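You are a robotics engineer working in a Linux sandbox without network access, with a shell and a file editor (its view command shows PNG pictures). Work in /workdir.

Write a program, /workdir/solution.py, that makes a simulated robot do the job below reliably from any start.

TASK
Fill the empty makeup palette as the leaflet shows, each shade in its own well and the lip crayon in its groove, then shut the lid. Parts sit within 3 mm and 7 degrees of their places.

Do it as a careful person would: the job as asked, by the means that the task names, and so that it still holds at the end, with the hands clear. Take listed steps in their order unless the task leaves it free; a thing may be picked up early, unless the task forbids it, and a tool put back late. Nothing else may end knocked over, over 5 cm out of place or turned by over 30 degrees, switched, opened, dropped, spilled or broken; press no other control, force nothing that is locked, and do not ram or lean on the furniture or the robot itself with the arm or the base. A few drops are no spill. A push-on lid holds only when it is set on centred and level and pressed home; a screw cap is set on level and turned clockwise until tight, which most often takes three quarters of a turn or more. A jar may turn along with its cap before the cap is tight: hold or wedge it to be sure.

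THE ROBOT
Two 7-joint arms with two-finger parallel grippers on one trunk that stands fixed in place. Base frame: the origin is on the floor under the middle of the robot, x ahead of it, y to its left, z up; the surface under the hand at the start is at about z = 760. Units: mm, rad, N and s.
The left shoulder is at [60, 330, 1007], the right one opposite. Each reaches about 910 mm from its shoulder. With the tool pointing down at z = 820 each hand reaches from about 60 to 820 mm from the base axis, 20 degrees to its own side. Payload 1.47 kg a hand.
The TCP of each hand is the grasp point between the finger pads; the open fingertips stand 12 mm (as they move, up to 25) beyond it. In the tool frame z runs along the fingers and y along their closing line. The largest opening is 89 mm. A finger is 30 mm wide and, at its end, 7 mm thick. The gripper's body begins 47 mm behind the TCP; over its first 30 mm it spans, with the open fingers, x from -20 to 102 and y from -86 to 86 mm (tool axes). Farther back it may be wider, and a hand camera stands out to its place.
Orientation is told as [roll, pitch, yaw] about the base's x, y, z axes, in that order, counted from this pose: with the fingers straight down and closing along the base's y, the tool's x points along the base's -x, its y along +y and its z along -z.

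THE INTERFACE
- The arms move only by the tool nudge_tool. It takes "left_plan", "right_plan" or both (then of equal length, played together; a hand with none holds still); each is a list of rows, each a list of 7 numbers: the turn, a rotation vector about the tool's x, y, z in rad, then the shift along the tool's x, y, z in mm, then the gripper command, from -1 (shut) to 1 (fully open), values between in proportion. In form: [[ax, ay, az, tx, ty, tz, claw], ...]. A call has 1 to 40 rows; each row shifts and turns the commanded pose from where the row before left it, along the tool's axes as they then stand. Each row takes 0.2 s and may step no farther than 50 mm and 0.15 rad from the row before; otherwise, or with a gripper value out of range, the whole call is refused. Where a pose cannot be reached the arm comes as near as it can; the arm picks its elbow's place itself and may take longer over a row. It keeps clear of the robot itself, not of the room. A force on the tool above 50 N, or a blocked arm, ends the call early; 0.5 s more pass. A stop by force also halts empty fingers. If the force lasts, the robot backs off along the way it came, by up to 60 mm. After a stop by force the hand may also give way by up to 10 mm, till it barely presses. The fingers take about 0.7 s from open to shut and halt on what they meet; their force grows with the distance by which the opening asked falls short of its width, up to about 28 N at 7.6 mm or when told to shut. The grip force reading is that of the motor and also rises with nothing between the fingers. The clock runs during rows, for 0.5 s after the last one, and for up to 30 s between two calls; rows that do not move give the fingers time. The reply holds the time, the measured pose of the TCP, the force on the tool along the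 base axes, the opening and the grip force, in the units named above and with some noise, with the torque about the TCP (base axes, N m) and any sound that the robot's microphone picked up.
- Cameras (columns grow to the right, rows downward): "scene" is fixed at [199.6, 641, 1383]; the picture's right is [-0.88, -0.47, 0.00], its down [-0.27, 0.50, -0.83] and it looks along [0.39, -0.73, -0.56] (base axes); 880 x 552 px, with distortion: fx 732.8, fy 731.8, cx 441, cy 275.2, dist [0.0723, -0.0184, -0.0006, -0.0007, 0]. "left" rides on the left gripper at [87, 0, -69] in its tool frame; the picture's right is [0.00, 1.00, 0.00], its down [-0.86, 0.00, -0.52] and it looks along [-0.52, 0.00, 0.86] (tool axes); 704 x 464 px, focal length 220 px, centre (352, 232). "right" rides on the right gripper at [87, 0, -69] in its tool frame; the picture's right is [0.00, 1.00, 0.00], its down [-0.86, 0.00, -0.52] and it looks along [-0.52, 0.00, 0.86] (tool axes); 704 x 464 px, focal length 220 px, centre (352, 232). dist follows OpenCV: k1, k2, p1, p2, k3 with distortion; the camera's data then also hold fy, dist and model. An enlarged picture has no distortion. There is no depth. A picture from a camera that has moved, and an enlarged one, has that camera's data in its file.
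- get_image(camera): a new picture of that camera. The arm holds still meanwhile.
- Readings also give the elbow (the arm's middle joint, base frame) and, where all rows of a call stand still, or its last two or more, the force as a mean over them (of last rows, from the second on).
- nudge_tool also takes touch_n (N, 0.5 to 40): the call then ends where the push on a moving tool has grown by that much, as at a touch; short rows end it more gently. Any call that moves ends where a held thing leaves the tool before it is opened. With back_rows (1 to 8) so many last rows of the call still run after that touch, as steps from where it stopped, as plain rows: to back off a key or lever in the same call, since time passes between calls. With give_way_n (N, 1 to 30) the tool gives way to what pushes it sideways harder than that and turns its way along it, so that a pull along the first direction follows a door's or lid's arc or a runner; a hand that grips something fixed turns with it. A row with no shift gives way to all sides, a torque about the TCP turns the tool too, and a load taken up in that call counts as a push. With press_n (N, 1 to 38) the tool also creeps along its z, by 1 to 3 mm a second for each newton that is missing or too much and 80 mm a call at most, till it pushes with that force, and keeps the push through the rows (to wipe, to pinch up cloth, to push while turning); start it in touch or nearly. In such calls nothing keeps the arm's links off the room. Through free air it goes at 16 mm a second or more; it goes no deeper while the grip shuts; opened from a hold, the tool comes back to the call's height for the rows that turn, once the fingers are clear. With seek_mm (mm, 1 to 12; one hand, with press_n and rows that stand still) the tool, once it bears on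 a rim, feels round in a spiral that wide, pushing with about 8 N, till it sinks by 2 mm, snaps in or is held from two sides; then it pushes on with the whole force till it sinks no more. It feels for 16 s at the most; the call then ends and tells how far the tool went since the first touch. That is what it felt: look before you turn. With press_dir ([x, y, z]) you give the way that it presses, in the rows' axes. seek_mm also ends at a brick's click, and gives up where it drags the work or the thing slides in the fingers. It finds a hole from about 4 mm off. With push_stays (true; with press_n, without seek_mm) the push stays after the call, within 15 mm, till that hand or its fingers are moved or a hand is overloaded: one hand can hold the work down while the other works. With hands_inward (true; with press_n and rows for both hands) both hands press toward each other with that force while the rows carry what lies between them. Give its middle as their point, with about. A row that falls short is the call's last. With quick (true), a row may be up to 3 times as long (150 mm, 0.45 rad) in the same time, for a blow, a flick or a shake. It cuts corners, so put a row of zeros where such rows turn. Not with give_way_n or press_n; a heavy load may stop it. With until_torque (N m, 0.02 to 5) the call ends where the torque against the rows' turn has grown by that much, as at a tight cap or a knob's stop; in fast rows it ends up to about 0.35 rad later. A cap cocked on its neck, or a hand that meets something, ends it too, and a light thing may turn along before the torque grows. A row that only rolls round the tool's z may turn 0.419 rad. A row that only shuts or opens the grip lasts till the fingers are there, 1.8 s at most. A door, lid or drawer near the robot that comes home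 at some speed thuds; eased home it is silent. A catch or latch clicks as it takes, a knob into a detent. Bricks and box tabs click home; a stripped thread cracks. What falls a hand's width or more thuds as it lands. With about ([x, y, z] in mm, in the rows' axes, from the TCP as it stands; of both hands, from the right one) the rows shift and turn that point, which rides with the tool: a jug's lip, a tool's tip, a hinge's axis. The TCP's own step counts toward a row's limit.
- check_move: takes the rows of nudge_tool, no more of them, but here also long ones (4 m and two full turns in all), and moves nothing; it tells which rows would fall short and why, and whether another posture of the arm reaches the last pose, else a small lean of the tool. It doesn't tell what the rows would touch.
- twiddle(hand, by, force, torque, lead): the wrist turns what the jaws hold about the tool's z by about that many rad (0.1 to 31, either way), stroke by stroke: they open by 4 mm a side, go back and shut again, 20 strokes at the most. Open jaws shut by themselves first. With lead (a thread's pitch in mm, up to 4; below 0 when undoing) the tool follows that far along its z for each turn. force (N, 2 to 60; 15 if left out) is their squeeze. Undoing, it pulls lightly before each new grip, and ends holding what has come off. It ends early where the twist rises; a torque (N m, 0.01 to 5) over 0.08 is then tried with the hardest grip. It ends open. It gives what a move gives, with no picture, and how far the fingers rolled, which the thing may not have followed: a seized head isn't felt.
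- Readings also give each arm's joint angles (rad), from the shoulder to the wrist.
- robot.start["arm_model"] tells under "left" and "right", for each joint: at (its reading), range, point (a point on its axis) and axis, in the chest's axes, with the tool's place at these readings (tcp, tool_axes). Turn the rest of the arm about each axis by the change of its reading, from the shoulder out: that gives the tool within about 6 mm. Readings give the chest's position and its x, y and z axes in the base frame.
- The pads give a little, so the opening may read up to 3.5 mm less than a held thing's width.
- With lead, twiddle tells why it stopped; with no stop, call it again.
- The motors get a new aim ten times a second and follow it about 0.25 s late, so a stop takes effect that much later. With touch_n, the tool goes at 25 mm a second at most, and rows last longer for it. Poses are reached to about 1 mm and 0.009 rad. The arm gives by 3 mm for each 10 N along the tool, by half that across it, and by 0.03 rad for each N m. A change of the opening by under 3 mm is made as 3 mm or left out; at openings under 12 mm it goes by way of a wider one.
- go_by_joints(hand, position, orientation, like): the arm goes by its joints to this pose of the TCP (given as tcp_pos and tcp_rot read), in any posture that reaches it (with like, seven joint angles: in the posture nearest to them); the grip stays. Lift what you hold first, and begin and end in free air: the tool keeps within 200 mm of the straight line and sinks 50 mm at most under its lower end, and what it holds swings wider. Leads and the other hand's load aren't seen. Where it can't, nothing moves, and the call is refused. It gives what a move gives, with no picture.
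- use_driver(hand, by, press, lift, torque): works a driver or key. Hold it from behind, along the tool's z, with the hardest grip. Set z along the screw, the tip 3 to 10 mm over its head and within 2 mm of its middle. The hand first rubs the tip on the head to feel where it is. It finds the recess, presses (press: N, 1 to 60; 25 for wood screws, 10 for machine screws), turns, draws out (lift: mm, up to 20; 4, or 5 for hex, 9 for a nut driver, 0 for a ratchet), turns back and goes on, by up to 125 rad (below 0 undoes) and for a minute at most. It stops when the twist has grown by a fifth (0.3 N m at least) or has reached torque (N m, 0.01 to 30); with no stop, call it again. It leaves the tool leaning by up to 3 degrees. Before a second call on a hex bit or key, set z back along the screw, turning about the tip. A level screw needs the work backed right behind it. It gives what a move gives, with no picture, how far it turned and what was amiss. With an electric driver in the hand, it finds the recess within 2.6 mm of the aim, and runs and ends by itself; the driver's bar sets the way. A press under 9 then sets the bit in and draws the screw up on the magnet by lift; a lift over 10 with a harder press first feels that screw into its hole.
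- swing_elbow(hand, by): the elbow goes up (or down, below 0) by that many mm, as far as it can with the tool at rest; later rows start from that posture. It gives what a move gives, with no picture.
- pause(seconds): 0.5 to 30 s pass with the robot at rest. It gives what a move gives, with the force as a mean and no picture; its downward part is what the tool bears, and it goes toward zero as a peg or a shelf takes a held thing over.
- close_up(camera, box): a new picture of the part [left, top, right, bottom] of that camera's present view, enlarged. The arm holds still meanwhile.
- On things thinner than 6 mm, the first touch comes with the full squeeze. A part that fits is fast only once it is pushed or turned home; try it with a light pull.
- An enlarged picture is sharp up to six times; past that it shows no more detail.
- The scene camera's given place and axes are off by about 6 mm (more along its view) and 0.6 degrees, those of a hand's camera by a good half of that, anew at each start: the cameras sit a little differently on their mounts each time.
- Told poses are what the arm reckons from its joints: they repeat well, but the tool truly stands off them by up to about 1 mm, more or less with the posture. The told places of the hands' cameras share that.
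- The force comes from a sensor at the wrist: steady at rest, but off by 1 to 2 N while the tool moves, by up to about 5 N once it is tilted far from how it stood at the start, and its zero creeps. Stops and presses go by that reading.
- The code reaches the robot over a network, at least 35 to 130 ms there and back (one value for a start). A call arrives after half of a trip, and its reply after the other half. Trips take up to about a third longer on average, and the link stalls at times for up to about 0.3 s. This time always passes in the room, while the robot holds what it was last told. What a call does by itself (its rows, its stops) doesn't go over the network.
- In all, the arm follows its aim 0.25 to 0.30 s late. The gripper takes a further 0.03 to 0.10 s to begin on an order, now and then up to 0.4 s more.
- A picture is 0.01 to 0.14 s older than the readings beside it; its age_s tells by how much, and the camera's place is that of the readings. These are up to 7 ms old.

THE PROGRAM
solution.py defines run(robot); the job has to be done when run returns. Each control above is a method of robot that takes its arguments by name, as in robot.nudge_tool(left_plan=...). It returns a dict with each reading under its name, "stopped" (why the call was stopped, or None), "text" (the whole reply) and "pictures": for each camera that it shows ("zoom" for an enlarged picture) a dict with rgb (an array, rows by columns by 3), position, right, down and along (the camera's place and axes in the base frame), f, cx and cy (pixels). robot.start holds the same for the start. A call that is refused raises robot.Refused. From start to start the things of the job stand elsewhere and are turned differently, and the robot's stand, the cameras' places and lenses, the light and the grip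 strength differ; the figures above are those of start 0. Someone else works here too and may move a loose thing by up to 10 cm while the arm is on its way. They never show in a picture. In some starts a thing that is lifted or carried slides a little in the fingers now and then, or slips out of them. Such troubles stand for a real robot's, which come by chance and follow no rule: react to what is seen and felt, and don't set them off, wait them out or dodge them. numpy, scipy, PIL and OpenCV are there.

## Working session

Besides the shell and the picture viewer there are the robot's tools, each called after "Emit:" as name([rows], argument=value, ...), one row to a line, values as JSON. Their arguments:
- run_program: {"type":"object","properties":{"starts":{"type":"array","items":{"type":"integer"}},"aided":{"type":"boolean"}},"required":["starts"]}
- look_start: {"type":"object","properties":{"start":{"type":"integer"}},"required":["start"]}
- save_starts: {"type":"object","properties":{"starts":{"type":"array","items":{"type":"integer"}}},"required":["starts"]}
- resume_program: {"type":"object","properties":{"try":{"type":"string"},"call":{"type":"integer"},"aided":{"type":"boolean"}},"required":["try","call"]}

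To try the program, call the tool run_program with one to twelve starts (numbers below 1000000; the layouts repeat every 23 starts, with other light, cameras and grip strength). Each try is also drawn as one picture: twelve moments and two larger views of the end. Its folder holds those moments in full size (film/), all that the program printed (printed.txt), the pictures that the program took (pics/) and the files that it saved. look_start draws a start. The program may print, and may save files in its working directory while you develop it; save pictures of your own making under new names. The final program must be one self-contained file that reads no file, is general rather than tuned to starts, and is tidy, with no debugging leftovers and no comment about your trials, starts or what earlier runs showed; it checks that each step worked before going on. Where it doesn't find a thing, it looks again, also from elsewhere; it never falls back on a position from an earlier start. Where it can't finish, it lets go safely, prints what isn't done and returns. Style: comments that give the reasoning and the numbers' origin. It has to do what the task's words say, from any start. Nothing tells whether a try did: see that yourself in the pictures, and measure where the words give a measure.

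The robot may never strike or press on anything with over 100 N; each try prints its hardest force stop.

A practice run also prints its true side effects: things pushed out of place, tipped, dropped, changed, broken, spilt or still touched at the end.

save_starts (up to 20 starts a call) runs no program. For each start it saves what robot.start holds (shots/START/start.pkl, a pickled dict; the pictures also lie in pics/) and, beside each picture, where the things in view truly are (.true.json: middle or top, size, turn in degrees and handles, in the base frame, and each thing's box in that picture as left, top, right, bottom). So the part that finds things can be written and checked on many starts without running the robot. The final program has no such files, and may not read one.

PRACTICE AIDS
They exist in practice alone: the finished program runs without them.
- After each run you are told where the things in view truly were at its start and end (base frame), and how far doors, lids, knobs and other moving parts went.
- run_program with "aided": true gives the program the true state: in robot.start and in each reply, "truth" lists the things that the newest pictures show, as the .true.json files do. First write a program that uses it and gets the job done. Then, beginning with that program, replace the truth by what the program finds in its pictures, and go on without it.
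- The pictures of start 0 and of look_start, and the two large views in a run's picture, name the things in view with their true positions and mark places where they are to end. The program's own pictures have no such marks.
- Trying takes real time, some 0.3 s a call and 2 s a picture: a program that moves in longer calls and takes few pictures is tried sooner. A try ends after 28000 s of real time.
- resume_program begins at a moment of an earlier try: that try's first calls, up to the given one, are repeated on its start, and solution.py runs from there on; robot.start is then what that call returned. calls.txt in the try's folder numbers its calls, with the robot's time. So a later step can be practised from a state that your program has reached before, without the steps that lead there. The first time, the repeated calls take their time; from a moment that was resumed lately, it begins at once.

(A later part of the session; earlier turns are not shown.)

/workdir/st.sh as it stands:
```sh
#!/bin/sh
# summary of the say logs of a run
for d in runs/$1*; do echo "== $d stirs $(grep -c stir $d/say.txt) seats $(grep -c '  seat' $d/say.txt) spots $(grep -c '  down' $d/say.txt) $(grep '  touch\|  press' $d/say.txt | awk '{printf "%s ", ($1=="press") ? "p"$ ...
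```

View /workdir/runs/036_start47/film.png

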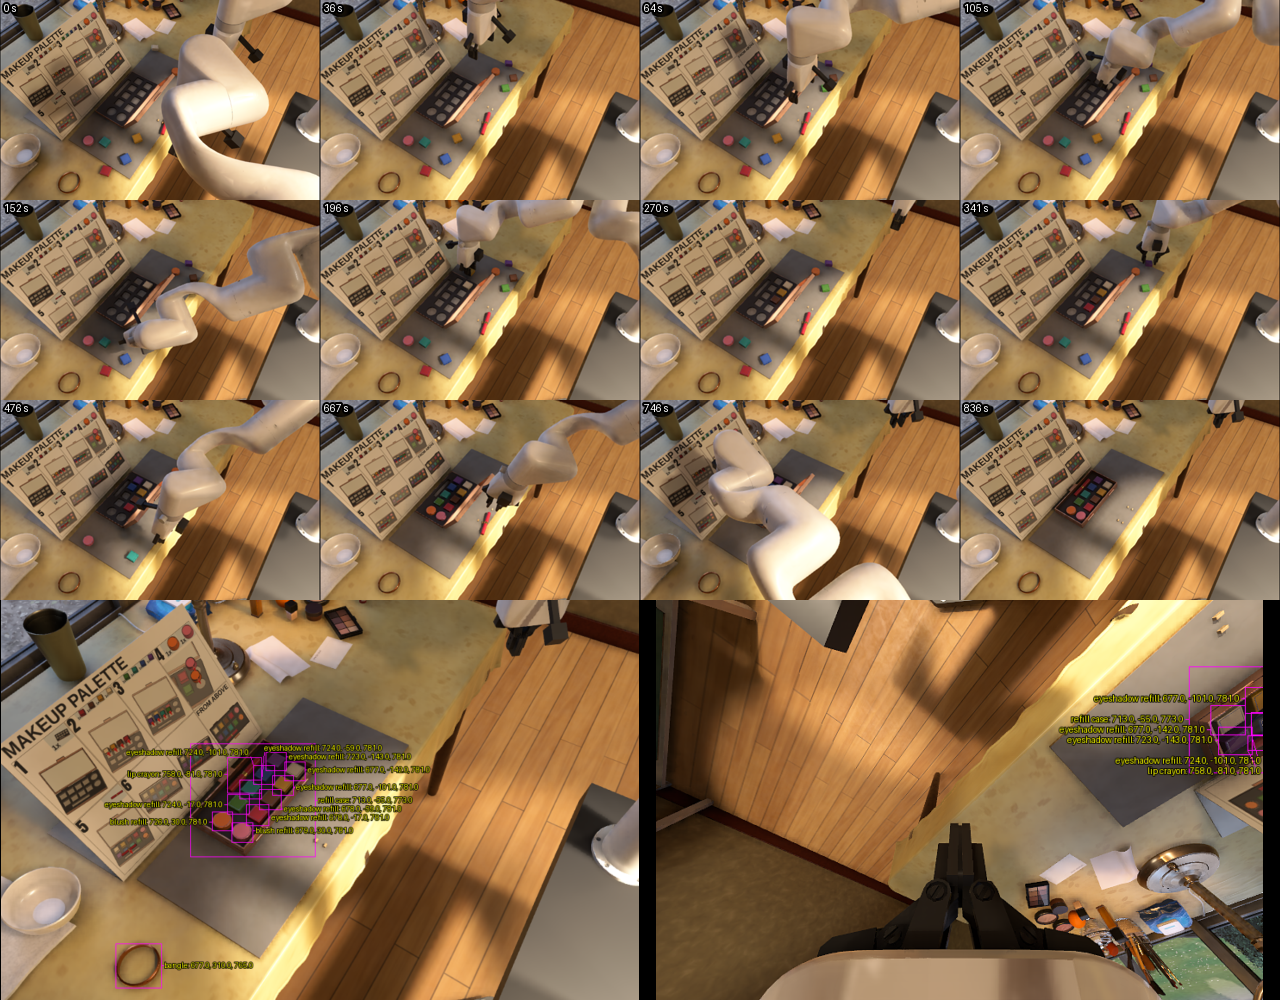

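Emit:
run_program(starts=[50,64,58,59,52,54,63,57])

```text
start 50: the program ran to its end; ended at 883 s after 558 calls; force stops 0; side effects: none; picture: runs/037_start50/film.png
truly, at the start (base frame, mm): refill case middle [714.0, -75.0, 773.0], turned 92.0 degrees; eyeshadow refill middle [535.0, -305.0, 773.0], turned 145.0 degrees; eyeshadow refill middle [544.0, 155.0, 773.0], turned -58.0 degrees; eyeshadow refill middle [509.0, -247.0, 771.0], turned 152.0 degrees; eyeshadow refill middle [708.0, 103.0, 773.0], turned -159.0 degrees; eyeshadow refill middle [693.0, -280.0, 773.0], turned 172.0 degrees; eyeshadow refill middle [587.0, 36.0, 773.0], turned -149.0 degrees; eyeshadow refill middle [645.0, 103.0, 773.0], turned -63.0 degrees; eyeshadow refill middle [613.0, -348.0, 771.0], turned 51.0 degrees; blush refill middle [694.0, 177.0, 773.0], turned -152.0 degrees; blush refill middle [567.0, -162.0, 773.0], turned -127.0 degrees; lip crayon middle [547.0, -70.0, 773.0], turned -90.0 degrees; refill case lid middle [605.0, -78.0, 833.0], turned to 120.0 degrees (shut 0.0, open 120.0); project board middle [652.0, -70.0, 765.0], turned -90.0 degrees; bangle middle [699.0, 345.0, 765.0], turned -58.0 degrees
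truly, at the end (base frame, mm): refill case middle [715.0, -75.0, 773.0], turned 92.0 degrees; eyeshadow refill middle [683.0, -164.0, 781.0], turned -178.0 degrees; eyeshadow refill middle [682.0, -122.0, 781.0], turned -88.0 degrees; eyeshadow refill middle [681.0, -80.0, 781.0], turned -178.0 degrees; eyeshadow refill middle [680.0, -38.0, 781.0], turned -178.0 degrees; eyeshadow refill middle [729.0, -163.0, 781.0], turned -178.0 degrees; eyeshadow refill middle [728.0, -121.0, 781.0], turned -178.0 degrees; eyeshadow refill middle [727.0, -78.0, 781.0], turned -88.0 degrees; eyeshadow refill middle [726.0, -37.0, 781.0], turned 92.0 degrees; blush refill middle [678.0, 9.0, 781.0], turned -149.0 degrees; blush refill middle [724.0, 10.0, 781.0], turned -125.0 degrees; lip crayon middle [761.0, -98.0, 781.0], turned 92.0 degrees; bangle middle [699.0, 345.0, 765.0], turned -58.0 degrees
truly, parts that move: refill case lid turns from 0 (shut) to 120 (open) degrees: 120 at the start, -0 to 120 on the way, -0 at the end; mirror light knob turns from 0 (shut) to 120 (open) degrees: 0 at the start, 0 to 0 on the way, 0 at the end; mirror head turns from 0 (shut) to 180 (open) degrees: 0 at the start, 0 to 0 on the way, 0 at the end

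start 64: the program ran to its end; ended at 1841 s after 1195 calls; force stops 0; side effects: none; picture: runs/037_start64/film.png
truly, at the start (base frame, mm): refill case middle [608.0, -108.0, 773.0], turned 89.0 degrees; eyeshadow refill middle [505.0, -254.0, 773.0], turned 18.0 degrees; eyeshadow refill middle [436.0, 0.0, 773.0], turned 167.0 degrees; eyeshadow refill middle [486.0, -361.0, 773.0], turned 180.0 degrees; eyeshadow refill middle [545.0, 83.0, 773.0], turned -173.0 degrees; eyeshadow refill middle [642.0, -269.0, 773.0], turned -90.0 degrees; eyeshadow refill middle [413.0, 60.0, 772.0], turned 133.0 degrees; eyeshadow refill middle [479.0, 136.0, 773.0], turned 131.0 degrees; eyeshadow refill middle [657.0, -402.0, 767.0], turned -41.0 degrees; blush refill middle [488.0, 64.0, 773.0], turned -132.0 degrees; blush refill middle [424.0, -110.0, 773.0], turned -178.0 degrees; lip crayon middle [422.0, -228.0, 773.0], turned -86.0 degrees; refill case lid middle [500.0, -106.0, 833.0], turned to 120.0 degrees (shut 0.0, open 120.0); project board middle [552.0, -101.0, 765.0], turned -90.0 degrees; bangle middle [629.0, 238.0, 765.0], turned -79.0 degrees
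truly, at the end (base frame, mm): refill case middle [608.0, -108.0, 773.0], turned 89.0 degrees; eyeshadow refill middle [572.0, -196.0, 781.0], turned -1.0 degrees; eyeshadow refill middle [573.0, -154.0, 781.0], turned 0.0 degrees; eyeshadow refill middle [573.0, -112.0, 781.0], turned 179.0 degrees; eyeshadow refill middle [574.0, -70.0, 781.0], turned 179.0 degrees; eyeshadow refill middle [618.0, -197.0, 781.0], turned -91.0 degrees; eyeshadow refill middle [618.0, -154.0, 781.0], turned 179.0 degrees; eyeshadow refill middle [620.0, -112.0, 781.0], turned 89.0 degrees; eyeshadow refill middle [620.0, -71.0, 781.0], turned -1.0 degrees; blush refill middle [575.0, -22.0, 781.0], turned -73.0 degrees; blush refill middle [621.0, -24.0, 781.0], turned -149.0 degrees; lip crayon middle [50.0, -196.0, 53.0], turned -8.0 degrees; refill case lid middle [499.0, -107.0, 833.0], turned to 120.0 degrees (shut 0.0, open 120.0); bangle middle [629.0, 238.0, 765.0], turned -79.0 degrees; swatch card middle [715.0, -560.0, 760.0], turned -84.0 degrees
truly, parts that move: refill case lid turns from 0 (shut) to 120 (open) degrees: 120 at the start, 84.2 to 120 on the way, 120 at the end; mirror light knob turns from 0 (shut) to 120 (open) degrees: 0 at the start, 0 to 0 on the way, 0 at the end; mirror head turns from 0 (shut) to 180 (open) degrees: 0 at the start, 0 to 0 on the way, 0 at the end; palette lid turns from 0 (shut) to 135 (open) degrees: -0 at the start, -0 to -0 on the way, -0 at the end
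Not done: wells [10] aren't filled, and the lid is left open (the last trouble: its part isn't found).

start 58: the program ran to its end; ended at 732 s after 477 calls; force stops 0; side effects: none; picture: runs/037_start58/film.png
truly, at the start (base frame, mm): refill case middle [687.0, -70.0, 773.0], turned -90.0 degrees; eyeshadow refill middle [664.0, -257.0, 773.0], turned 127.0 degrees; eyeshadow refill middle [718.0, 145.0, 773.0], turned -127.0 degrees; eyeshadow refill middle [514.0, -163.0, 772.0], turned 35.0 degrees; eyeshadow refill middle [738.0, 221.0, 769.0], turned -55.0 degrees; eyeshadow refill middle [512.0, -222.0, 772.0], turned 16.0 degrees; eyeshadow refill middle [553.0, 36.0, 773.0], turned 55.0 degrees; eyeshadow refill middle [627.0, 149.0, 773.0], turned -118.0 degrees; eyeshadow refill middle [562.0, -295.0, 773.0], turned 147.0 degrees; blush refill middle [677.0, 203.0, 772.0], turned -5.0 degrees; blush refill middle [628.0, -360.0, 767.0], turned 5.0 degrees; lip crayon middle [578.0, -113.0, 773.0], turned 107.0 degrees; project board middle [652.0, -70.0, 765.0], turned -90.0 degrees; bangle middle [725.0, 367.0, 765.0], turned -58.0 degrees
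truly, at the end (base frame, mm): refill case middle [687.0, -71.0, 773.0], turned -90.0 degrees; eyeshadow refill middle [722.0, 17.0, 781.0], turned 90.0 degrees; eyeshadow refill middle [723.0, -25.0, 781.0], turned -90.0 degrees; eyeshadow refill middle [722.0, -67.0, 781.0], turned 180.0 degrees; eyeshadow refill middle [722.0, -108.0, 781.0], turned 90.0 degrees; eyeshadow refill middle [677.0, 17.0, 781.0], turned 90.0 degrees; eyeshadow refill middle [676.0, -24.0, 781.0], turned 90.0 degrees; eyeshadow refill middle [677.0, -66.0, 781.0], turned -90.0 degrees; eyeshadow refill middle [677.0, -109.0, 781.0], turned -180.0 degrees; blush refill middle [722.0, -156.0, 781.0], turned -6.0 degrees; blush refill middle [676.0, -156.0, 781.0], turned 5.0 degrees; lip crayon middle [641.0, -46.0, 781.0], turned 90.0 degrees; bangle middle [725.0, 367.0, 765.0], turned -58.0 degrees
truly, parts that move: refill case lid turns from 0 (shut) to 120 (open) degrees: 120 at the start, 115.4 to 120 on the way, 120 at the end; mirror light knob turns from 0 (shut) to 120 (open) degrees: 0 at the start, 0 to 0 on the way, 0 at the end; mirror head turns from 0 (shut) to 180 (open) degrees: 0 at the start, 0 to 0 on the way, 0 at the end; palette lid turns from 0 (shut) to 135 (open) degrees: -0 at the start, -0 to -0 on the way, -0 at the end

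start 59: the program ran to its end; ended at 943 s after 583 calls; force stops 0; side effects: none; picture: runs/037_start59/film.png
truly, at the start (base frame, mm): refill case middle [679.0, -63.0, 773.0], turned -89.0 degrees; eyeshadow refill middle [522.0, -265.0, 773.0], turned 104.0 degrees; eyeshadow refill middle [578.0, 116.0, 773.0], turned -162.0 degrees; eyeshadow refill middle [731.0, -232.0, 773.0], turned -147.0 degrees; eyeshadow refill middle [756.0, 179.0, 773.0], turned -67.0 degrees; eyeshadow refill middle [773.0, -318.0, 773.0], turned 140.0 degrees; eyeshadow refill middle [531.0, 35.0, 773.0], turned 176.0 degrees; eyeshadow refill middle [688.0, 178.0, 773.0], turned 7.0 degrees; eyeshadow refill middle [573.0, -290.0, 773.0], turned 161.0 degrees; blush refill middle [603.0, 219.0, 770.0], turned -112.0 degrees; blush refill middle [679.0, -249.0, 773.0], turned 92.0 degrees; lip crayon middle [568.0, -88.0, 773.0], turned -49.0 degrees; project board middle [644.0, -63.0, 765.0], turned -89.0 degrees
truly, at the end (base frame, mm): refill case middle [679.0, -62.0, 773.0], turned -89.0 degrees; eyeshadow refill middle [714.0, 26.0, 781.0], turned 91.0 degrees; eyeshadow refill middle [713.0, -16.0, 781.0], turned -179.0 degrees; eyeshadow refill middle [714.0, -57.0, 781.0], turned 91.0 degrees; eyeshadow refill middle [714.0, -99.0, 781.0], turned -89.0 degrees; eyeshadow refill middle [667.0, 26.0, 781.0], turned -179.0 degrees; eyeshadow refill middle [668.0, -16.0, 781.0], turned -179.0 degrees; eyeshadow refill middle [669.0, -59.0, 781.0], turned 1.0 degrees; eyeshadow refill middle [669.0, -101.0, 781.0], turned -179.0 degrees; blush refill middle [715.0, -147.0, 781.0], turned -111.0 degrees; blush refill middle [670.0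, -148.0, 781.0], turned 92.0 degrees; lip crayon middle [633.0, -38.0, 781.0], turned -89.0 degrees; bangle middle [687.0, 348.0, 765.0], turned -92.0 degrees
truly, parts that move: refill case lid turns from 0 (shut) to 120 (open) degrees: 120 at the start, -0 to 120 on the way, -0 at the end; mirror light knob turns from 0 (shut) to 120 (open) degrees: 0 at the start, 0 to 0 on the way, 0 at the end; silver hair clip arm turns from 0 (shut) to 24 (open) degrees: -0 at the start, -0 to -0 on the way, -0 at the end; mirror head turns from 0 (shut) to 180 (open) degrees: 0 at the start, 0 to 0 on the way, 0 at the end

start 52: the program ran to its end; ended at 639 s after 418 calls; force stops 0; side effects: none; picture: runs/037_start52/film.png
truly, at the start (base frame, mm): refill case middle [637.0, -120.0, 773.0], turned -90.0 degrees; eyeshadow refill middle [488.0, -354.0, 773.0], turned 145.0 degrees; eyeshadow refill middle [686.0, 73.0, 773.0], turned 11.0 degrees; eyeshadow refill middle [478.0, 24.0, 773.0], turned -100.0 degrees; eyeshadow refill middle [663.0, 135.0, 773.0], turned 102.0 degrees; eyeshadow refill middle [681.0, -363.0, 773.0], turned -48.0 degrees; eyeshadow refill middle [535.0, -178.0, 773.0], turned 13.0 degrees; eyeshadow refill middle [550.0, 87.0, 773.0], turned -106.0 degrees; eyeshadow refill middle [472.0, -252.0, 773.0], turned 97.0 degrees; blush refill middle [477.0, 141.0, 773.0], turned 105.0 degrees; blush refill middle [576.0, -398.0, 771.0], turned -159.0 degrees; lip crayon middle [526.0, -65.0, 773.0], turned 114.0 degrees; project board middle [602.0, -120.0, 765.0], turned -90.0 degrees; refill case lid middle [746.0, -120.0, 833.0], turned to 120.0 degrees (shut 0.0, open 120.0); bangle middle [656.0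, 240.0, 765.0], turned -123.0 degrees
truly, at the end (base frame, mm): refill case middle [636.0, -120.0, 773.0], turned -90.0 degrees; eyeshadow refill middle [671.0, -32.0, 781.0], turned -180.0 degrees; eyeshadow refill middle [671.0, -74.0, 781.0], turned 0.0 degrees; eyeshadow refill middle [671.0, -116.0, 781.0], turned -90.0 degrees; eyeshadow refill middle [671.0, -159.0, 781.0], turned 90.0 degrees; eyeshadow refill middle [625.0, -33.0, 781.0], turned -90.0 degrees; eyeshadow refill middle [625.0, -75.0, 781.0], turned 0.0 degrees; eyeshadow refill middle [625.0, -117.0, 781.0], turned -90.0 degrees; eyeshadow refill middle [625.0, -159.0, 781.0], turned 90.0 degrees; blush refill middle [671.0, -205.0, 781.0], turned 106.0 degrees; blush refill middle [625.0, -206.0, 781.0], turned 172.0 degrees; lip crayon middle [589.0, -96.0, 781.0], turned 90.0 degrees; bangle middle [656.0, 240.0, 765.0], turned -123.0 degrees
truly, parts that move: refill case lid turns from 0 (shut) to 120 (open) degrees: 120 at the start, -0 to 120 on the way, -0 at the end; mirror light knob turns from 0 (shut) to 120 (open) degrees: 0 at the start, 0 to 0 on the way, 0 at the end; mirror head turns from 0 (shut) to 180 (open) degrees: 0 at the start, 0 to 0 on the way, 0 at the end

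start 54: the program ran to its end; ended at 607 s after 384 calls; force stops 0; side effects: none; picture: runs/037_start54/film.png
truly, at the start (base frame, mm): refill case middle [637.0, -120.0, 773.0], turned -90.0 degrees; eyeshadow refill middle [557.0, -289.0, 773.0], turned -125.0 degrees; eyeshadow refill middle [640.0, 169.0, 770.0], turned 51.0 degrees; eyeshadow refill middle [509.0, -349.0, 773.0], turned 89.0 degrees; eyeshadow refill middle [476.0, 104.0, 773.0], turned -163.0 degrees; eyeshadow refill middle [499.0, -400.0, 771.0], turned 49.0 degrees; eyeshadow refill middle [541.0, -160.0, 773.0], turned -171.0 degrees; eyeshadow refill middle [549.0, 171.0, 767.0], turned 158.0 degrees; eyeshadow refill middle [492.0, -212.0, 773.0], turned 98.0 degrees; blush refill middle [692.0, 115.0, 773.0], turned -90.0 degrees; blush refill middle [615.0, -356.0, 773.0], turned 71.0 degrees; lip crayon middle [487.0, -21.0, 773.0], turned 44.0 degrees; project board middle [602.0, -120.0, 765.0], turned -90.0 degrees; bangle middle [651.0, 330.0, 765.0], turned -69.0 degrees; refill case lid middle [746.0, -120.0, 833.0], turned to 120.0 degrees (shut 0.0, open 120.0); brush washing bowl middle [807.0, 260.0, 788.0], turned 12.0 degrees
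truly, at the end (base frame, mm): refill case middle [637.0, -120.0, 773.0], turned -90.0 degrees; eyeshadow refill middle [672.0, -31.0, 781.0], turned -90.0 degrees; eyeshadow refill middle [673.0, -74.0, 781.0], turned 0.0 degrees; eyeshadow refill middle [672.0, -116.0, 781.0], turned 180.0 degrees; eyeshadow refill middle [673.0, -158.0, 781.0], turned -180.0 degrees; eyeshadow refill middle [626.0, -32.0, 781.0], turned 90.0 degrees; eyeshadow refill middle [627.0, -75.0, 781.0], turned -180.0 degrees; eyeshadow refill middle [627.0, -116.0, 781.0], turned -180.0 degrees; eyeshadow refill middle [627.0, -158.0, 781.0], turned 89.0 degrees; blush refill middle [673.0, -205.0, 781.0], turned -120.0 degrees; blush refill middle [627.0, -205.0, 781.0], turned 71.0 degrees; lip crayon middle [591.0, -94.0, 781.0], turned 90.0 degrees; bangle middle [651.0, 330.0, 765.0], turned -69.0 degrees
truly, parts that move: refill case lid turns from 0 (shut) to 120 (open) degrees: 120 at the start, -0 to 120 on the way, -0 at the end; mirror light knob turns from 0 (shut) to 120 (open) degrees: 0 at the start, 0 to 0 on the way, 0 at the end; mirror head turns from 0 (shut) to 180 (open) degrees: 0 at the start, 0 to 0 on the way, 0 at the end; silver hair clip arm turns from 0 (shut) to 24 (open) degrees: -0 at the start, -0 to -0 on the way, -0 at the end

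start 63: the program ran to its end; ended at 805 s after 510 calls; force stops 0; side effects: none; picture: runs/037_start63/film.png
truly, at the start (base frame, mm): refill case middle [635.0, -68.0, 773.0], turned -90.0 degrees; eyeshadow refill middle [620.0, -235.0, 773.0], turned -74.0 degrees; eyeshadow refill middle [530.0, 144.0, 773.0], turned 113.0 degrees; eyeshadow refill middle [529.0, -317.0, 773.0], turned 3.0 degrees; eyeshadow refill middle [532.0, 51.0, 773.0], turned 24.0 degrees; eyeshadow refill middle [599.0, -287.0, 773.0], turned 151.0 degrees; eyeshadow refill middle [535.0, -169.0, 773.0], turned 47.0 degrees; eyeshadow refill middle [678.0, 107.0, 773.0], turned -14.0 degrees; eyeshadow refill middle [690.0, -228.0, 773.0], turned 169.0 degrees; blush refill middle [670.0, 172.0, 773.0], turned -86.0 degrees; blush refill middle [475.0, 37.0, 773.0], turned -73.0 degrees; lip crayon middle [512.0, -224.0, 773.0], turned -4.0 degrees; project board middle [600.0, -68.0, 765.0], turned -90.0 degrees; refill case lid middle [743.0, -69.0, 833.0], turned to 120.0 degrees (shut 0.0, open 120.0)
truly, at the end (base frame, mm): refill case middle [635.0, -68.0, 773.0], turned -90.0 degrees; eyeshadow refill middle [670.0, 20.0, 781.0], turned 0.0 degrees; eyeshadow refill middle [670.0, -23.0, 781.0], turned 90.0 degrees; eyeshadow refill middle [670.0, -64.0, 781.0], turned 90.0 degrees; eyeshadow refill middle [670.0, -106.0, 781.0], turned 90.0 degrees; eyeshadow refill middle [625.0, 20.0, 781.0], turned 180.0 degrees; eyeshadow refill middle [625.0, -22.0, 781.0], turned 90.0 degrees; eyeshadow refill middle [624.0, -63.0, 781.0], turned 0.0 degrees; eyeshadow refill middle [624.0, -105.0, 781.0], turned 180.0 degrees; blush refill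 middle [670.0, -153.0, 781.0], turned -86.0 degrees; blush refill middle [624.0, -153.0, 781.0], turned -73.0 degrees; lip crayon middle [588.0, -44.0, 781.0], turned -90.0 degrees; bangle middle [679.0, 316.0, 765.0], turned -82.0 degrees
truly, parts that move: refill case lid turns from 0 (shut) to 120 (open) degrees: 120 at the start, -0 to 120 on the way, -0 at the end; mirror light knob turns from 0 (shut) to 120 (open) degrees: 0 at the start, 0 to 0 on the way, 0 at the end; mirror head turns from 0 (shut) to 180 (open) degrees: 0 at the start, 0 to 0 on the way, 0 at the end

start 57: the program ran to its end; ended at 619 s after 395 calls; force stops 0; side effects: none; picture: runs/037_start57/film.png
truly, at the start (base frame, mm): refill case middle [637.0, -70.0, 773.0], turned -90.0 degrees; eyeshadow refill middle [534.0, -322.0, 773.0], turned 65.0 degrees; eyeshadow refill middle [564.0, 96.0, 773.0], turned -143.0 degrees; eyeshadow refill middle [515.0, -157.0, 773.0], turned 143.0 degrees; eyeshadow refill middle [656.0, 171.0, 773.0], turned 10.0 degrees; eyeshadow refill middle [650.0, -264.0, 773.0], turned -22.0 degrees; eyeshadow refill middle [641.0, 85.0, 773.0], turned -154.0 degrees; eyeshadow refill middle [479.0, 199.0, 773.0], turned -151.0 degrees; eyeshadow refill middle [588.0, -358.0, 770.0], turned -111.0 degrees; blush refill middle [505.0, 83.0, 773.0], turned -131.0 degrees; blush refill middle [480.0, -297.0, 773.0], turned 92.0 degrees; lip crayon middle [497.0, -70.0, 773.0], turned -90.0 degrees; project board middle [602.0, -70.0, 765.0], turned -90.0 degrees; refill case lid middle [746.0, -70.0, 833.0], turned to 120.0 degrees (shut 0.0, open 120.0); bangle middle [639.0, 310.0, 765.0], turned -125.0 degrees
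truly, at the end (base frame, mm): refill case middle [636.0, -70.0, 773.0], turned -90.0 degrees; eyeshadow refill middle [671.0, 18.0, 781.0], turned 90.0 degrees; eyeshadow refill middle [671.0, -24.0, 781.0], turned -90.0 degrees; eyeshadow refill middle [672.0, -66.0, 781.0], turned 180.0 degrees; eyeshadow refill middle [672.0, -108.0, 781.0], turned 0.0 degrees; eyeshadow refill middle [625.0, 18.0, 781.0], turned 0.0 degrees; eyeshadow refill middle [625.0, -25.0, 781.0], turned 180.0 degrees; eyeshadow refill middle [625.0, -67.0, 781.0], turned 179.0 degrees; eyeshadow refill middle [626.0, -109.0, 781.0], turned -90.0 degrees; blush refill middle [671.0, -156.0, 781.0], turned -131.0 degrees; blush refill middle [626.0, -155.0, 781.0], turned 92.0 degrees; lip crayon middle [590.0, -46.0, 781.0], turned -90.0 degrees; bangle middle [639.0, 310.0, 765.0], turned -125.0 degrees
truly, parts that move: refill case lid turns from 0 (shut) to 120 (open) degrees: 120 at the start, -0 to 120 on the way, -0 at the end; mirror light knob turns from 0 (shut) to 120 (open) degrees: 0 at the start, 0 to 0 on the way, 0 at the end; palette lid turns from 0 (shut) to 135 (open) degrees: -0 at the start, -0 to -0 on the way, -0 at the end; black hair clip arm turns from 0 (shut) to 24 (open) degrees: -0 at the start, -0 to -0 on the way, -0 at the end
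```

```bash
cd /workdir && ./st.sh 037; echo; tail -22 runs/037_start58/say.txt | cut -c1-200; cat runs/037_start58/printed.txt; echo ------; grep -n "well 10" -A22 runs/037_start64/say.txt | cut -c1-200 | head -90
```

```text
== runs/037_start50 stirs 8 seats 22 spots 2 6.13 p2.7] p4.3] p5.4] p6.4] p6.4] 0.83 
== runs/037_start52 stirs 2 seats 22 spots 0 6.61 p3.1] p4.8] p6.3] p8.8] p11.4] p13.0] p12.8] 1.11 
== runs/037_start54 stirs 6 seats 22 spots 0 6.41 p2.7] p4.8] p6.4] p7.6] p7.0] 1.11 
== runs/037_start57 stirs 4 seats 22 spots 0 6.38 p2.8] p5.9] p7.7] p10.1] p11.9] p14.9] p13.5] 1.58 
== runs/037_start58 stirs 3 seats 22 spots 2 -0.38 p-0.1] p0.1] p2.5] p4.8] p7.3] p9.0] p11.0] p14.5] p17.2] p19.5] p22.4] p24.7] p26.4] p28.9] p31.2] p34.0] -1.18 
      1   not there
== runs/037_start59 stirs 2 seats 22 spots 4 -1.89 6.71 p2.2] p4.2] p6.1] p5.6] 1.81 
      2 TROUBLE seen close up, the pan is of another shade
      1 TROUBLE the lid hasn't come down
== runs/037_start63 stirs 3 seats 22 spots 1 7.78 p2.6] p5.4] p7.0] p8.4] p7.9] 1.98 
      1 TROUBLE the right arm was stopped in row 1 (right hand): the held thing left the tool; the
== runs/037_start64 stirs 10 seats 30 spots 1 
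      1     stop: stopped in row 1 (right hand): the held thing left the tool; the commanded pose 
      1   not there
      2 TROUBLE its part isn't found
      1 TROUBLE the right arm was stopped in row 1 (right hand): the held thing left the tool; the

   case [-1.08  0.66  1.11] [-0.11  0.2   0.06]
  seat 10 [-0.33 -0.45  0.17] [-0.    0.    0.05] 3.0
lid right [843.86 -71.61 914.51  -1.57   0.19  -0.57] [645.44 -71.15 849.91  -1.57   0.19  -0.57]
  swung stopped in row 5 (right hand): the force on the tool changed by as much as was asked; the commanded pose now lies on the row's line, as far along as the tool got [0.8, 0.5, 0.3]
  touch -0.38 [0.3, -0.2, 0.0] False
  press -1.38 [0.4, -0.1, -0.1] False
  press -3.68 [0.3, 0.2, 0.1] False
  press -4.58 [-0.4, 0.9, 2.5] False
  press -4.48 [-0.7, 1.4, 4.8] False
  press -4.58 [-1.1, 1.8, 7.3] False
  press -4.38 [-1.0, 2.3, 9.0] False
  press -4.08 [-0.1, 2.2, 11.0] False
  press -4.08 [-1.4, 3.7, 14.5] False
  press -4.18 [-2.6, 4.8, 17.2] False
  press -4.18 [-4.1, 5.9, 19.5] False
  press -4.18 [-5.2, 6.9, 22.4] False
  press -4.28 [-6.6, 8.0, 24.7] False
  press -4.28 [-7.7, 8.7, 26.4] False
  press -4.38 [-8.9, 9.7, 28.9] False
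  press -4.38 [-10.5, 10.6, 31.2] False
  press -4.38 [-11.8, 11.7, 34.0] False
  touch -1.18 [0.3, -0.2, -0.2] False
------
113:well 10 [ 421.99 -228.48  773.79] [0. 0.] False 664.6 570.0
114-  direct 6.38 right 26.0
115-  by spot 4.75 left [458.11 101.41 773.  ]
116-  take right [ 421.12 -228.32  773.  ] change [-0.98  0.22 -0.64] [-0.1  -0.    0.19] 2.92
117-    stop: stopped in row 1 (right hand): the held thing left the tool; the commanded pose is now the measured one     heard: thud 702.9
118-TROUBLE the right arm was stopped in row 1 (right hand): the held thing left the tool; the commanded pose is now the measured one
119-  lid seen 120.5 0.66
120-  round done {} 0
121-  round done {} 0
122-  round done {} 0
123-  round done {} 0
124-  round done {} 0
125-  round done {} 0
126-TROUBLE its part isn't found
127-  lid seen 120.25 0.65
128-   case [ 0.74 -0.68  1.18] [ 0.47 -0.03 -0.14]
129-  seat 0 [-0.47 -0.43 -0.04] [ 0.01 -0.02  0.13] 3.0
130-   case [-0.46 -0.19  1.58] [ 0.53 -0.14 -0.35]
131-  seat 1 [-1.3  -0.64 -0.14] [ 0.03 -0.07  0.64] 3.0
132-   case [0.08 0.33 0.94] [ 0.54 -0.09  0.14]
133-  seat 2 [-0.64 -0.08 -0.1 ] [ 0.05 -0.02  0.25] 2.78
134-   case [-0.15  0.69  0.4 ] [0.29 0.08 0.09]
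135-  seat 3 [-0.94 -0.21 -0.06] [ 0.04 -0.01  0.02] 3.0
```

View /workdir/runs/037_start58/film.png

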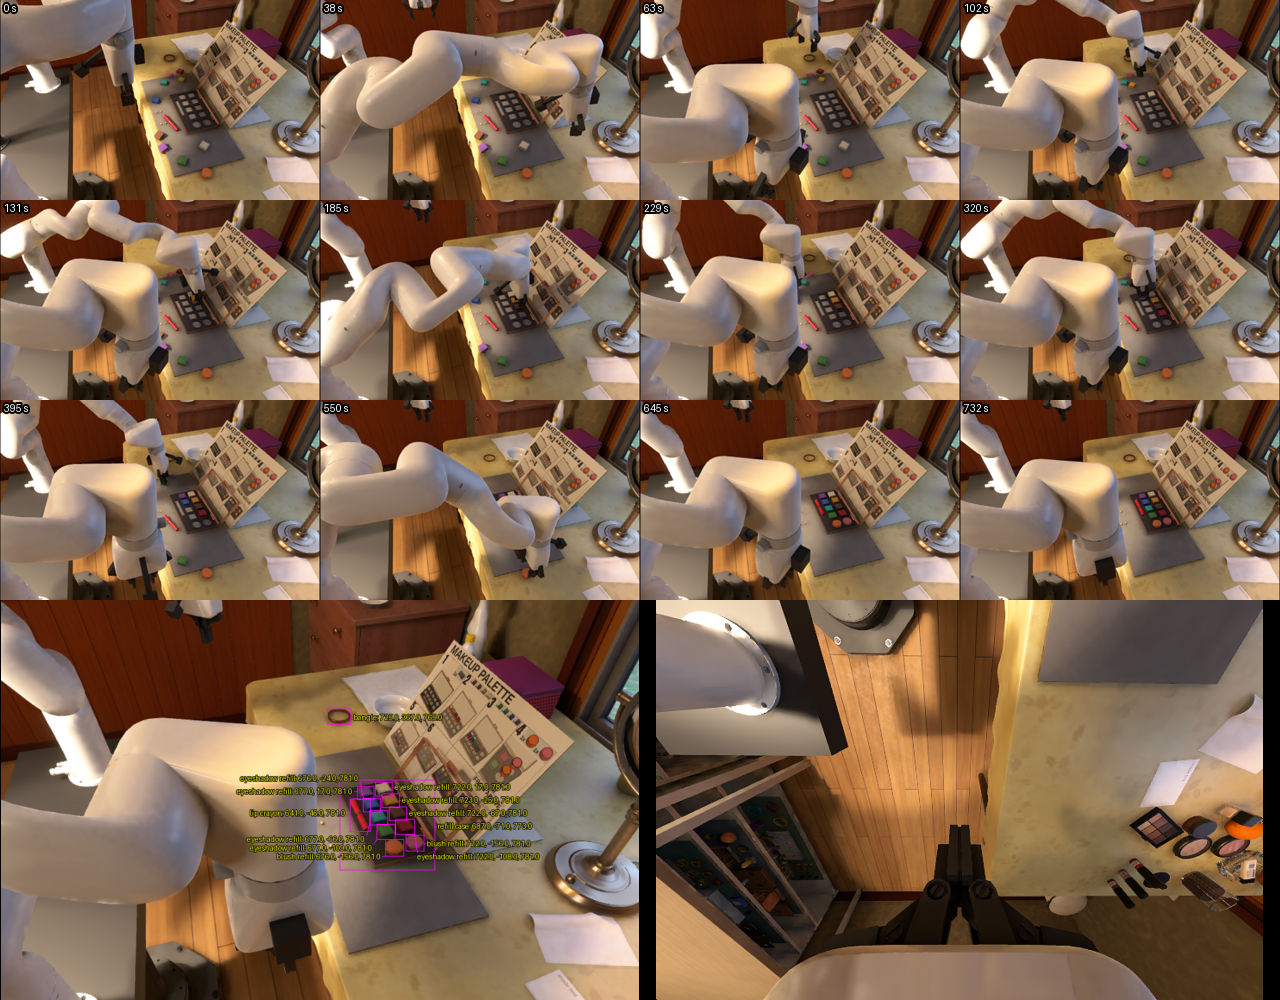

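```bash
cd /workdir && head -3 runs/037_start64/calls.txt | cut -c1-250; awk '$0 ~ /(6[89][0-9]|70[0-9])\.[0-9]/' runs/037_start64/calls.txt | grep -n "" | head -40 | cut -c1-260; echo; grep -n "^lid" -A14 runs/037_start59/say.txt | cut -c1-220; grep -B6 -A6 "another shade" runs/037_start59/say.txt | cut -c1-160; grep -h "swung" runs/0[23]*/say.txt | cut -c1-40 | sort | uniq -c
```

```text
1 2.3 s swing_elbow
2 4.9 s nudge_tool
3 7.1 s nudge_tool
1:417 680.0 s nudge_tool
2:418 680.2 s close_up
3:419 694.5 s nudge_tool
4:420 696.2 s nudge_tool
5:421 696.3 s close_up
6:422 697.6 s nudge_tool
7:423 699.3 s nudge_tool
8:424 700.5 s nudge_tool
9:425 701.8 s nudge_tool
10:426 702.9 s nudge_tool
11:427 704.6 s nudge_tool
12:1077 1681.4 s nudge_tool
13:1078 1681.5 s close_up
14:1079 1683.6 s nudge_tool
15:1080 1683.7 s close_up
16:1081 1687.0 s nudge_tool
17:1082 1689.8 s nudge_tool
18:1083 1691.1 s nudge_tool
19:1084 1692.3 s nudge_tool
20:1085 1693.6 s nudge_tool
21:1086 1694.8 s nudge_tool
22:1087 1695.0 s close_up
23:1088 1697.0 s nudge_tool
24:1089 1697.1 s close_up
25:1090 1700.1 s nudge_tool
26:1091 1701.4 s nudge_tool
27:1092 1702.7 s nudge_tool
28:1093 1703.9 s nudge_tool
29:1094 1705.2 s nudge_tool
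30:1095 1707.0 s nudge_tool
31:1096 1707.2 s close_up
32:1097 1709.9 s nudge_tool

146:lid right [839.02 -63.45 917.26   0.     0.19  -0.57] [645.23 -66.1  853.01  -0.     0.19  -0.57]
147-  swung stopped in row 5 (right hand): the force on the tool changed by as much as was asked; the commanded pose now lies on the row's line, as far along as the tool got [0.9, 0.7, 0.3]
148-  touch -1.89 [0.4, 0.3, 0.0] False
149-TROUBLE the lid hasn't come down
150-  lid seen 120.25 0.8
151:lid right [840.2  -62.99 916.56   0.     0.19  -0.57] [645.41 -66.14 853.01  -0.     0.19  -0.57]
152-  swung None [-0.1, 0.3, 0.2]
153-  touch 6.71 [0.3, 0.4, 0.3] False
154-  press 6.21 [-0.2, 0.8, 2.2] False
155-  press 5.61 [-0.9, 1.7, 4.2] False
156-  press 4.91 [-1.9, 2.3, 6.1] False
157-    heard: click 933.9
158-  press 2.71 [-2.1, 2.3, 5.6] True
159-  touch 1.81 [0.3, 0.3, 0.2] True
  round done {0: 0.05, 1: 0.05, 2: 0.15, 3: 0.09, 4: 0.1, 5: 0.05, 6: 0.11, 7: 0.11, 8: 0.18, 9: 0.09, 10: 0.0} 11
case [679.43 -62.63 780.  ] 0.85 [array([ 0.21, -1.33, -1.29]), array([-2.53, -4.13, -9.57])]
well 0 [ 522.46 -265.06  773.08] [-0.11 -0.01] True 97.3 84.0
  direct 3.66 right 42.0
  take right [ 522.15 -265.21  773.  ] change [-0.07  0.33 -0.08] [-0.68  1.31 -0.03] 2.81
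  held [ 0.12 -0.46  0.06] [ 1.47 -0.09  0.11] 2.79
TROUBLE seen close up, the pan is of another shade
  down [ 0.9  0.1 -0.2] [0.4, 0.2, 0.7]
  lid seen 119.5 0.83
well 0 [577.92 116.04 771.69] [0.33 0.11] True 100.1 140.9
  direct 2.38 left 42.0
  take left [578.37 115.84 772.45] change [0.34 0.36 0.77] [ 0.2   0.62 -0.03] 3.0
  held [ 0.31  0.66 -0.45] [-1.07 -0.03  0.08] 2.93
TROUBLE seen close up, the pan is of another shade
  down [0.4 0.  0.1] [-0.3, 0.5, 3.0]
  lid seen 119.5 0.85
well 0 [ 523.01 -265.36  772.82] [ 0.27 -0.05] False 185.0 182.1
  direct 3.68 right 42.0
  take right [ 523.06 -264.98  773.  ] change [ 0.35 -0.14  0.18] [-1.38  1.72  0.19] 2.86
  held [0.16 0.86 0.19] [ 1.81 -0.3  -0.03] 2.87
      1   swung None [-0.1, -0.3, 0.4]
      1   swung None [-0.1, -0.4, -0.3]
      1   swung None [-0.1, 0.0, 0.4]
      1   swung None [-0.1, 0.3, 0.2]
      1   swung None [-0.1, 0.4, 0.9]
      1   swung None [-0.1, 0.7, 0.0]
      1   swung None [-0.2, -0.1, 0.0]
      1   swung None [-0.2, 0.0, 0.1]
      1   swung None [-0.2, 0.1, 0.1]
      1   swung None [-0.2, 0.5, 0.0]
      1   swung None [-0.2, 1.1, -0.2]
      1   swung None [-0.3, -0.3, -0.2]
      1   swung None [-0.4, 0.1, -0.5]
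      1   swung None [-0.5, -1.0, -0.1]
      1   swung None [-0.5, 0.0, 1.1]
      1   swung None [-0.5, 0.1, 0.4]
      1   swung None [-0.6, 0.6, -0.1]
      1   swung None [0.0, 0.7, 0.1]
      1   swung None [0.1, -0.2, 0.4]
      1   swung None [0.1, -0.3, -0.4]
      1   swung None [0.1, -1.8, 1.4]
      1   swung None [0.1, 0.4, -0.3]
      1   swung None [0.1, 0.5, 0.3]
      1   swung None [0.2, 0.1, -0.7]
      1   swung None [0.3, -0.1, -0.7]
      1   swung None [0.3, -0.2, 0.3]
      1   swung None [0.3, 0.5, 0.1]
      1   swung None [0.3, 0.5, 0.4]
      1   swung None [0.4, 0.5, -0.2]
      1   swung None [0.4, 0.8, 0.1]
      1   swung None [0.5, 0.0, 0.1]
      1   swung None [0.5, 0.2, 0.6]
      1   swung None [0.7, -0.1, 0.4]
      1   swung None [0.8, -0.3, 0.2]
      1   swung None [1.1, 0.1, -0.3]
      1   swung stopped in row 37 (right hand): 
      2   swung stopped in row 5 (right hand): t
```

View /workdir/runs/037_start64/film.png

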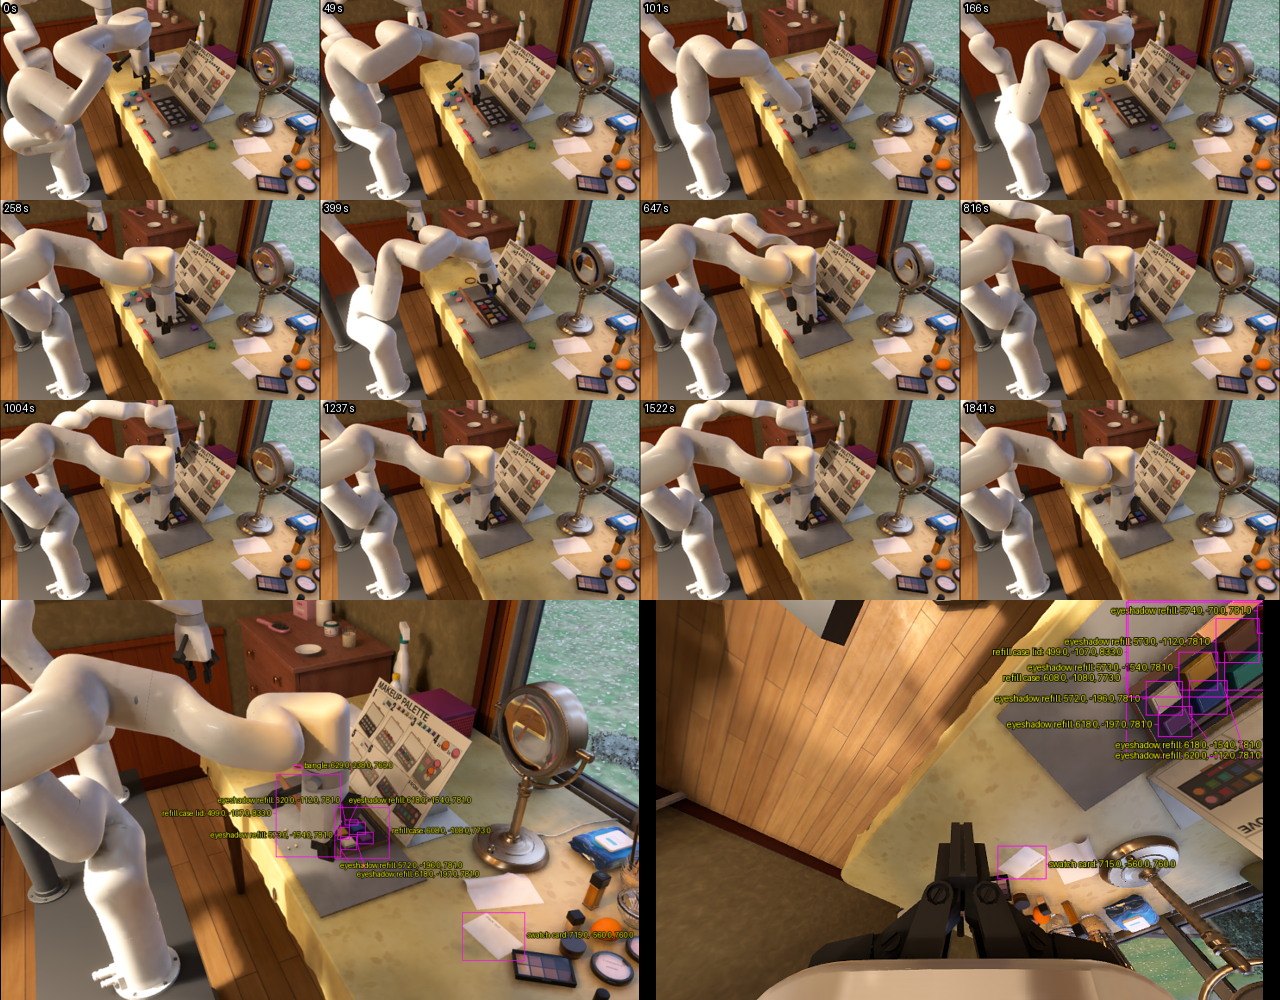

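```bash
cd /workdir && cat > solution.py <<'EOF'
import numpy as np
def run(robot):
    s=robot.start
    print(s['text'][:900])
    print([ (t['name'],t.get('centre')) for t in s.get('truth',[]) if 'crayon' in t['name']])
    for c in ('scene','right'):
        r=robot.get_image(camera=c)
        print([ t for t in r.get('truth',[]) if 'crayon' in t['name']])
EOF
```

```text
(no output)
```

Emit:
resume_program(try="runs/037_start64", call=425, aided=true)

```text
start 64: the program ran to its end; ended at 702 s after 2 calls; force stops 0; side effects: none; picture: runs/038_start64/film.png
truly, at the start (base frame, mm): refill case middle [608.0, -108.0, 773.0], turned 89.0 degrees; eyeshadow refill middle [505.0, -254.0, 773.0], turned 18.0 degrees; eyeshadow refill middle [436.0, 0.0, 773.0], turned 167.0 degrees; eyeshadow refill middle [486.0, -361.0, 773.0], turned 180.0 degrees; eyeshadow refill middle [545.0, 83.0, 773.0], turned -173.0 degrees; eyeshadow refill middle [642.0, -269.0, 773.0], turned -90.0 degrees; eyeshadow refill middle [413.0, 60.0, 772.0], turned 133.0 degrees; eyeshadow refill middle [479.0, 136.0, 773.0], turned 131.0 degrees; eyeshadow refill middle [657.0, -402.0, 767.0], turned -41.0 degrees; blush refill middle [488.0, 64.0, 773.0], turned -132.0 degrees; blush refill middle [424.0, -110.0, 773.0], turned -178.0 degrees; lip crayon middle [422.0, -228.0, 773.0], turned -86.0 degrees; refill case lid middle [500.0, -106.0, 833.0], turned to 120.0 degrees (shut 0.0, open 120.0); project board middle [552.0, -101.0, 765.0], turned -90.0 degrees; bangle middle [629.0, 238.0, 765.0], turned -79.0 degrees
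truly, at the end (base frame, mm): refill case middle [608.0, -108.0, 773.0], turned 89.0 degrees; eyeshadow refill middle [572.0, -196.0, 781.0], turned -1.0 degrees; eyeshadow refill middle [573.0, -154.0, 781.0], turned 0.0 degrees; eyeshadow refill middle [573.0, -112.0, 781.0], turned 179.0 degrees; eyeshadow refill middle [574.0, -70.0, 781.0], turned 179.0 degrees; eyeshadow refill middle [618.0, -197.0, 781.0], turned -91.0 degrees; eyeshadow refill middle [618.0, -154.0, 781.0], turned 179.0 degrees; eyeshadow refill middle [620.0, -112.0, 781.0], turned 89.0 degrees; eyeshadow refill middle [620.0, -71.0, 781.0], turned -1.0 degrees; blush refill middle [575.0, -22.0, 781.0], turned -73.0 degrees; blush refill middle [621.0, -24.0, 781.0], turned -149.0 degrees; lip crayon middle [380.0, -241.0, 757.0], turned -85.0 degrees; refill case lid middle [499.0, -107.0, 833.0], turned to 120.0 degrees (shut 0.0, open 120.0); project board middle [553.0, -101.0, 765.0], turned -90.0 degrees; bangle middle [629.0, 238.0, 765.0], turned -79.0 degrees; palette leaflet middle [800.0, -45.0, 893.0], turned -90.0 degrees
truly, parts that move: refill case lid turns from 0 (shut) to 120 (open) degrees: 120 at the start, 84.2 to 120 on the way, 120 at the end; mirror light knob turns from 0 (shut) to 120 (open) degrees: 0 at the start, 0 to 0 on the way, 0 at the end; mirror head turns from 0 (shut) to 180 (open) degrees: 0 at the start, 0 to 0 on the way, 0 at the end
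time: 701.8
left_tcp_pos: [400.9, 440.2, 1017.2]
left_tcp_rot: [-0.005, 0.002, 0.85]
left_force: [0.7, 0.7, 0.3]
left_moment: [-0.11, 0.1, -0.02]
left_gripper_width: 41.2
left_finger_force: 0.0
left_joint angles: [-0.438, -0.408, 0.105, 2.293, 0.049, 1.255, -2.649]
left_elbow: [-0.1, 295.8, 1296.9]
right_tcp_pos: [412.4, -234.2, 832.1]
right_tcp_rot: [-0.164, -0.231, 1.676]
right_force: [-0.5, -0.2, 0.1]
right_moment: [0.02, -0.08, -0.02]
right_gripper_width: 14.0
right_finger_force: 0.4
right_joint angles: [0.016, -0.195, 0.209, 2.738, 0.576, 0.464, 1.208]
right_elbow: [52.8, -318.9, 1304.0]
right joints allow a turn about the tool's z of: [1.92, -5.411]
chest position: [-0.0, 0.0, 1007.0]
chest axes: [[1.0, 0.0, 0.0], [0.0, 1.0, 0.0], [0.0, 0.0, 1.0]]
[('lip crayon', [417.0, -237.0, 806.0])]
[{'name': 'lip crayon', 'centre': [416.0, -238.0, 776.0], 'size': [95.0, 14.0, 14.0], 'yaw': -83.0, 'tilt': 5, 'foot_top_z': [765.0, 786.0]}]
[{'name': 'lip crayon', 'centre': [389.0, -241.0, 767.0], 'size': [95.0, 14.0, 14.0], 'yaw': -83.0, 'tilt': 160, 'foot_top_z': [758.0, 776.0]}]
```

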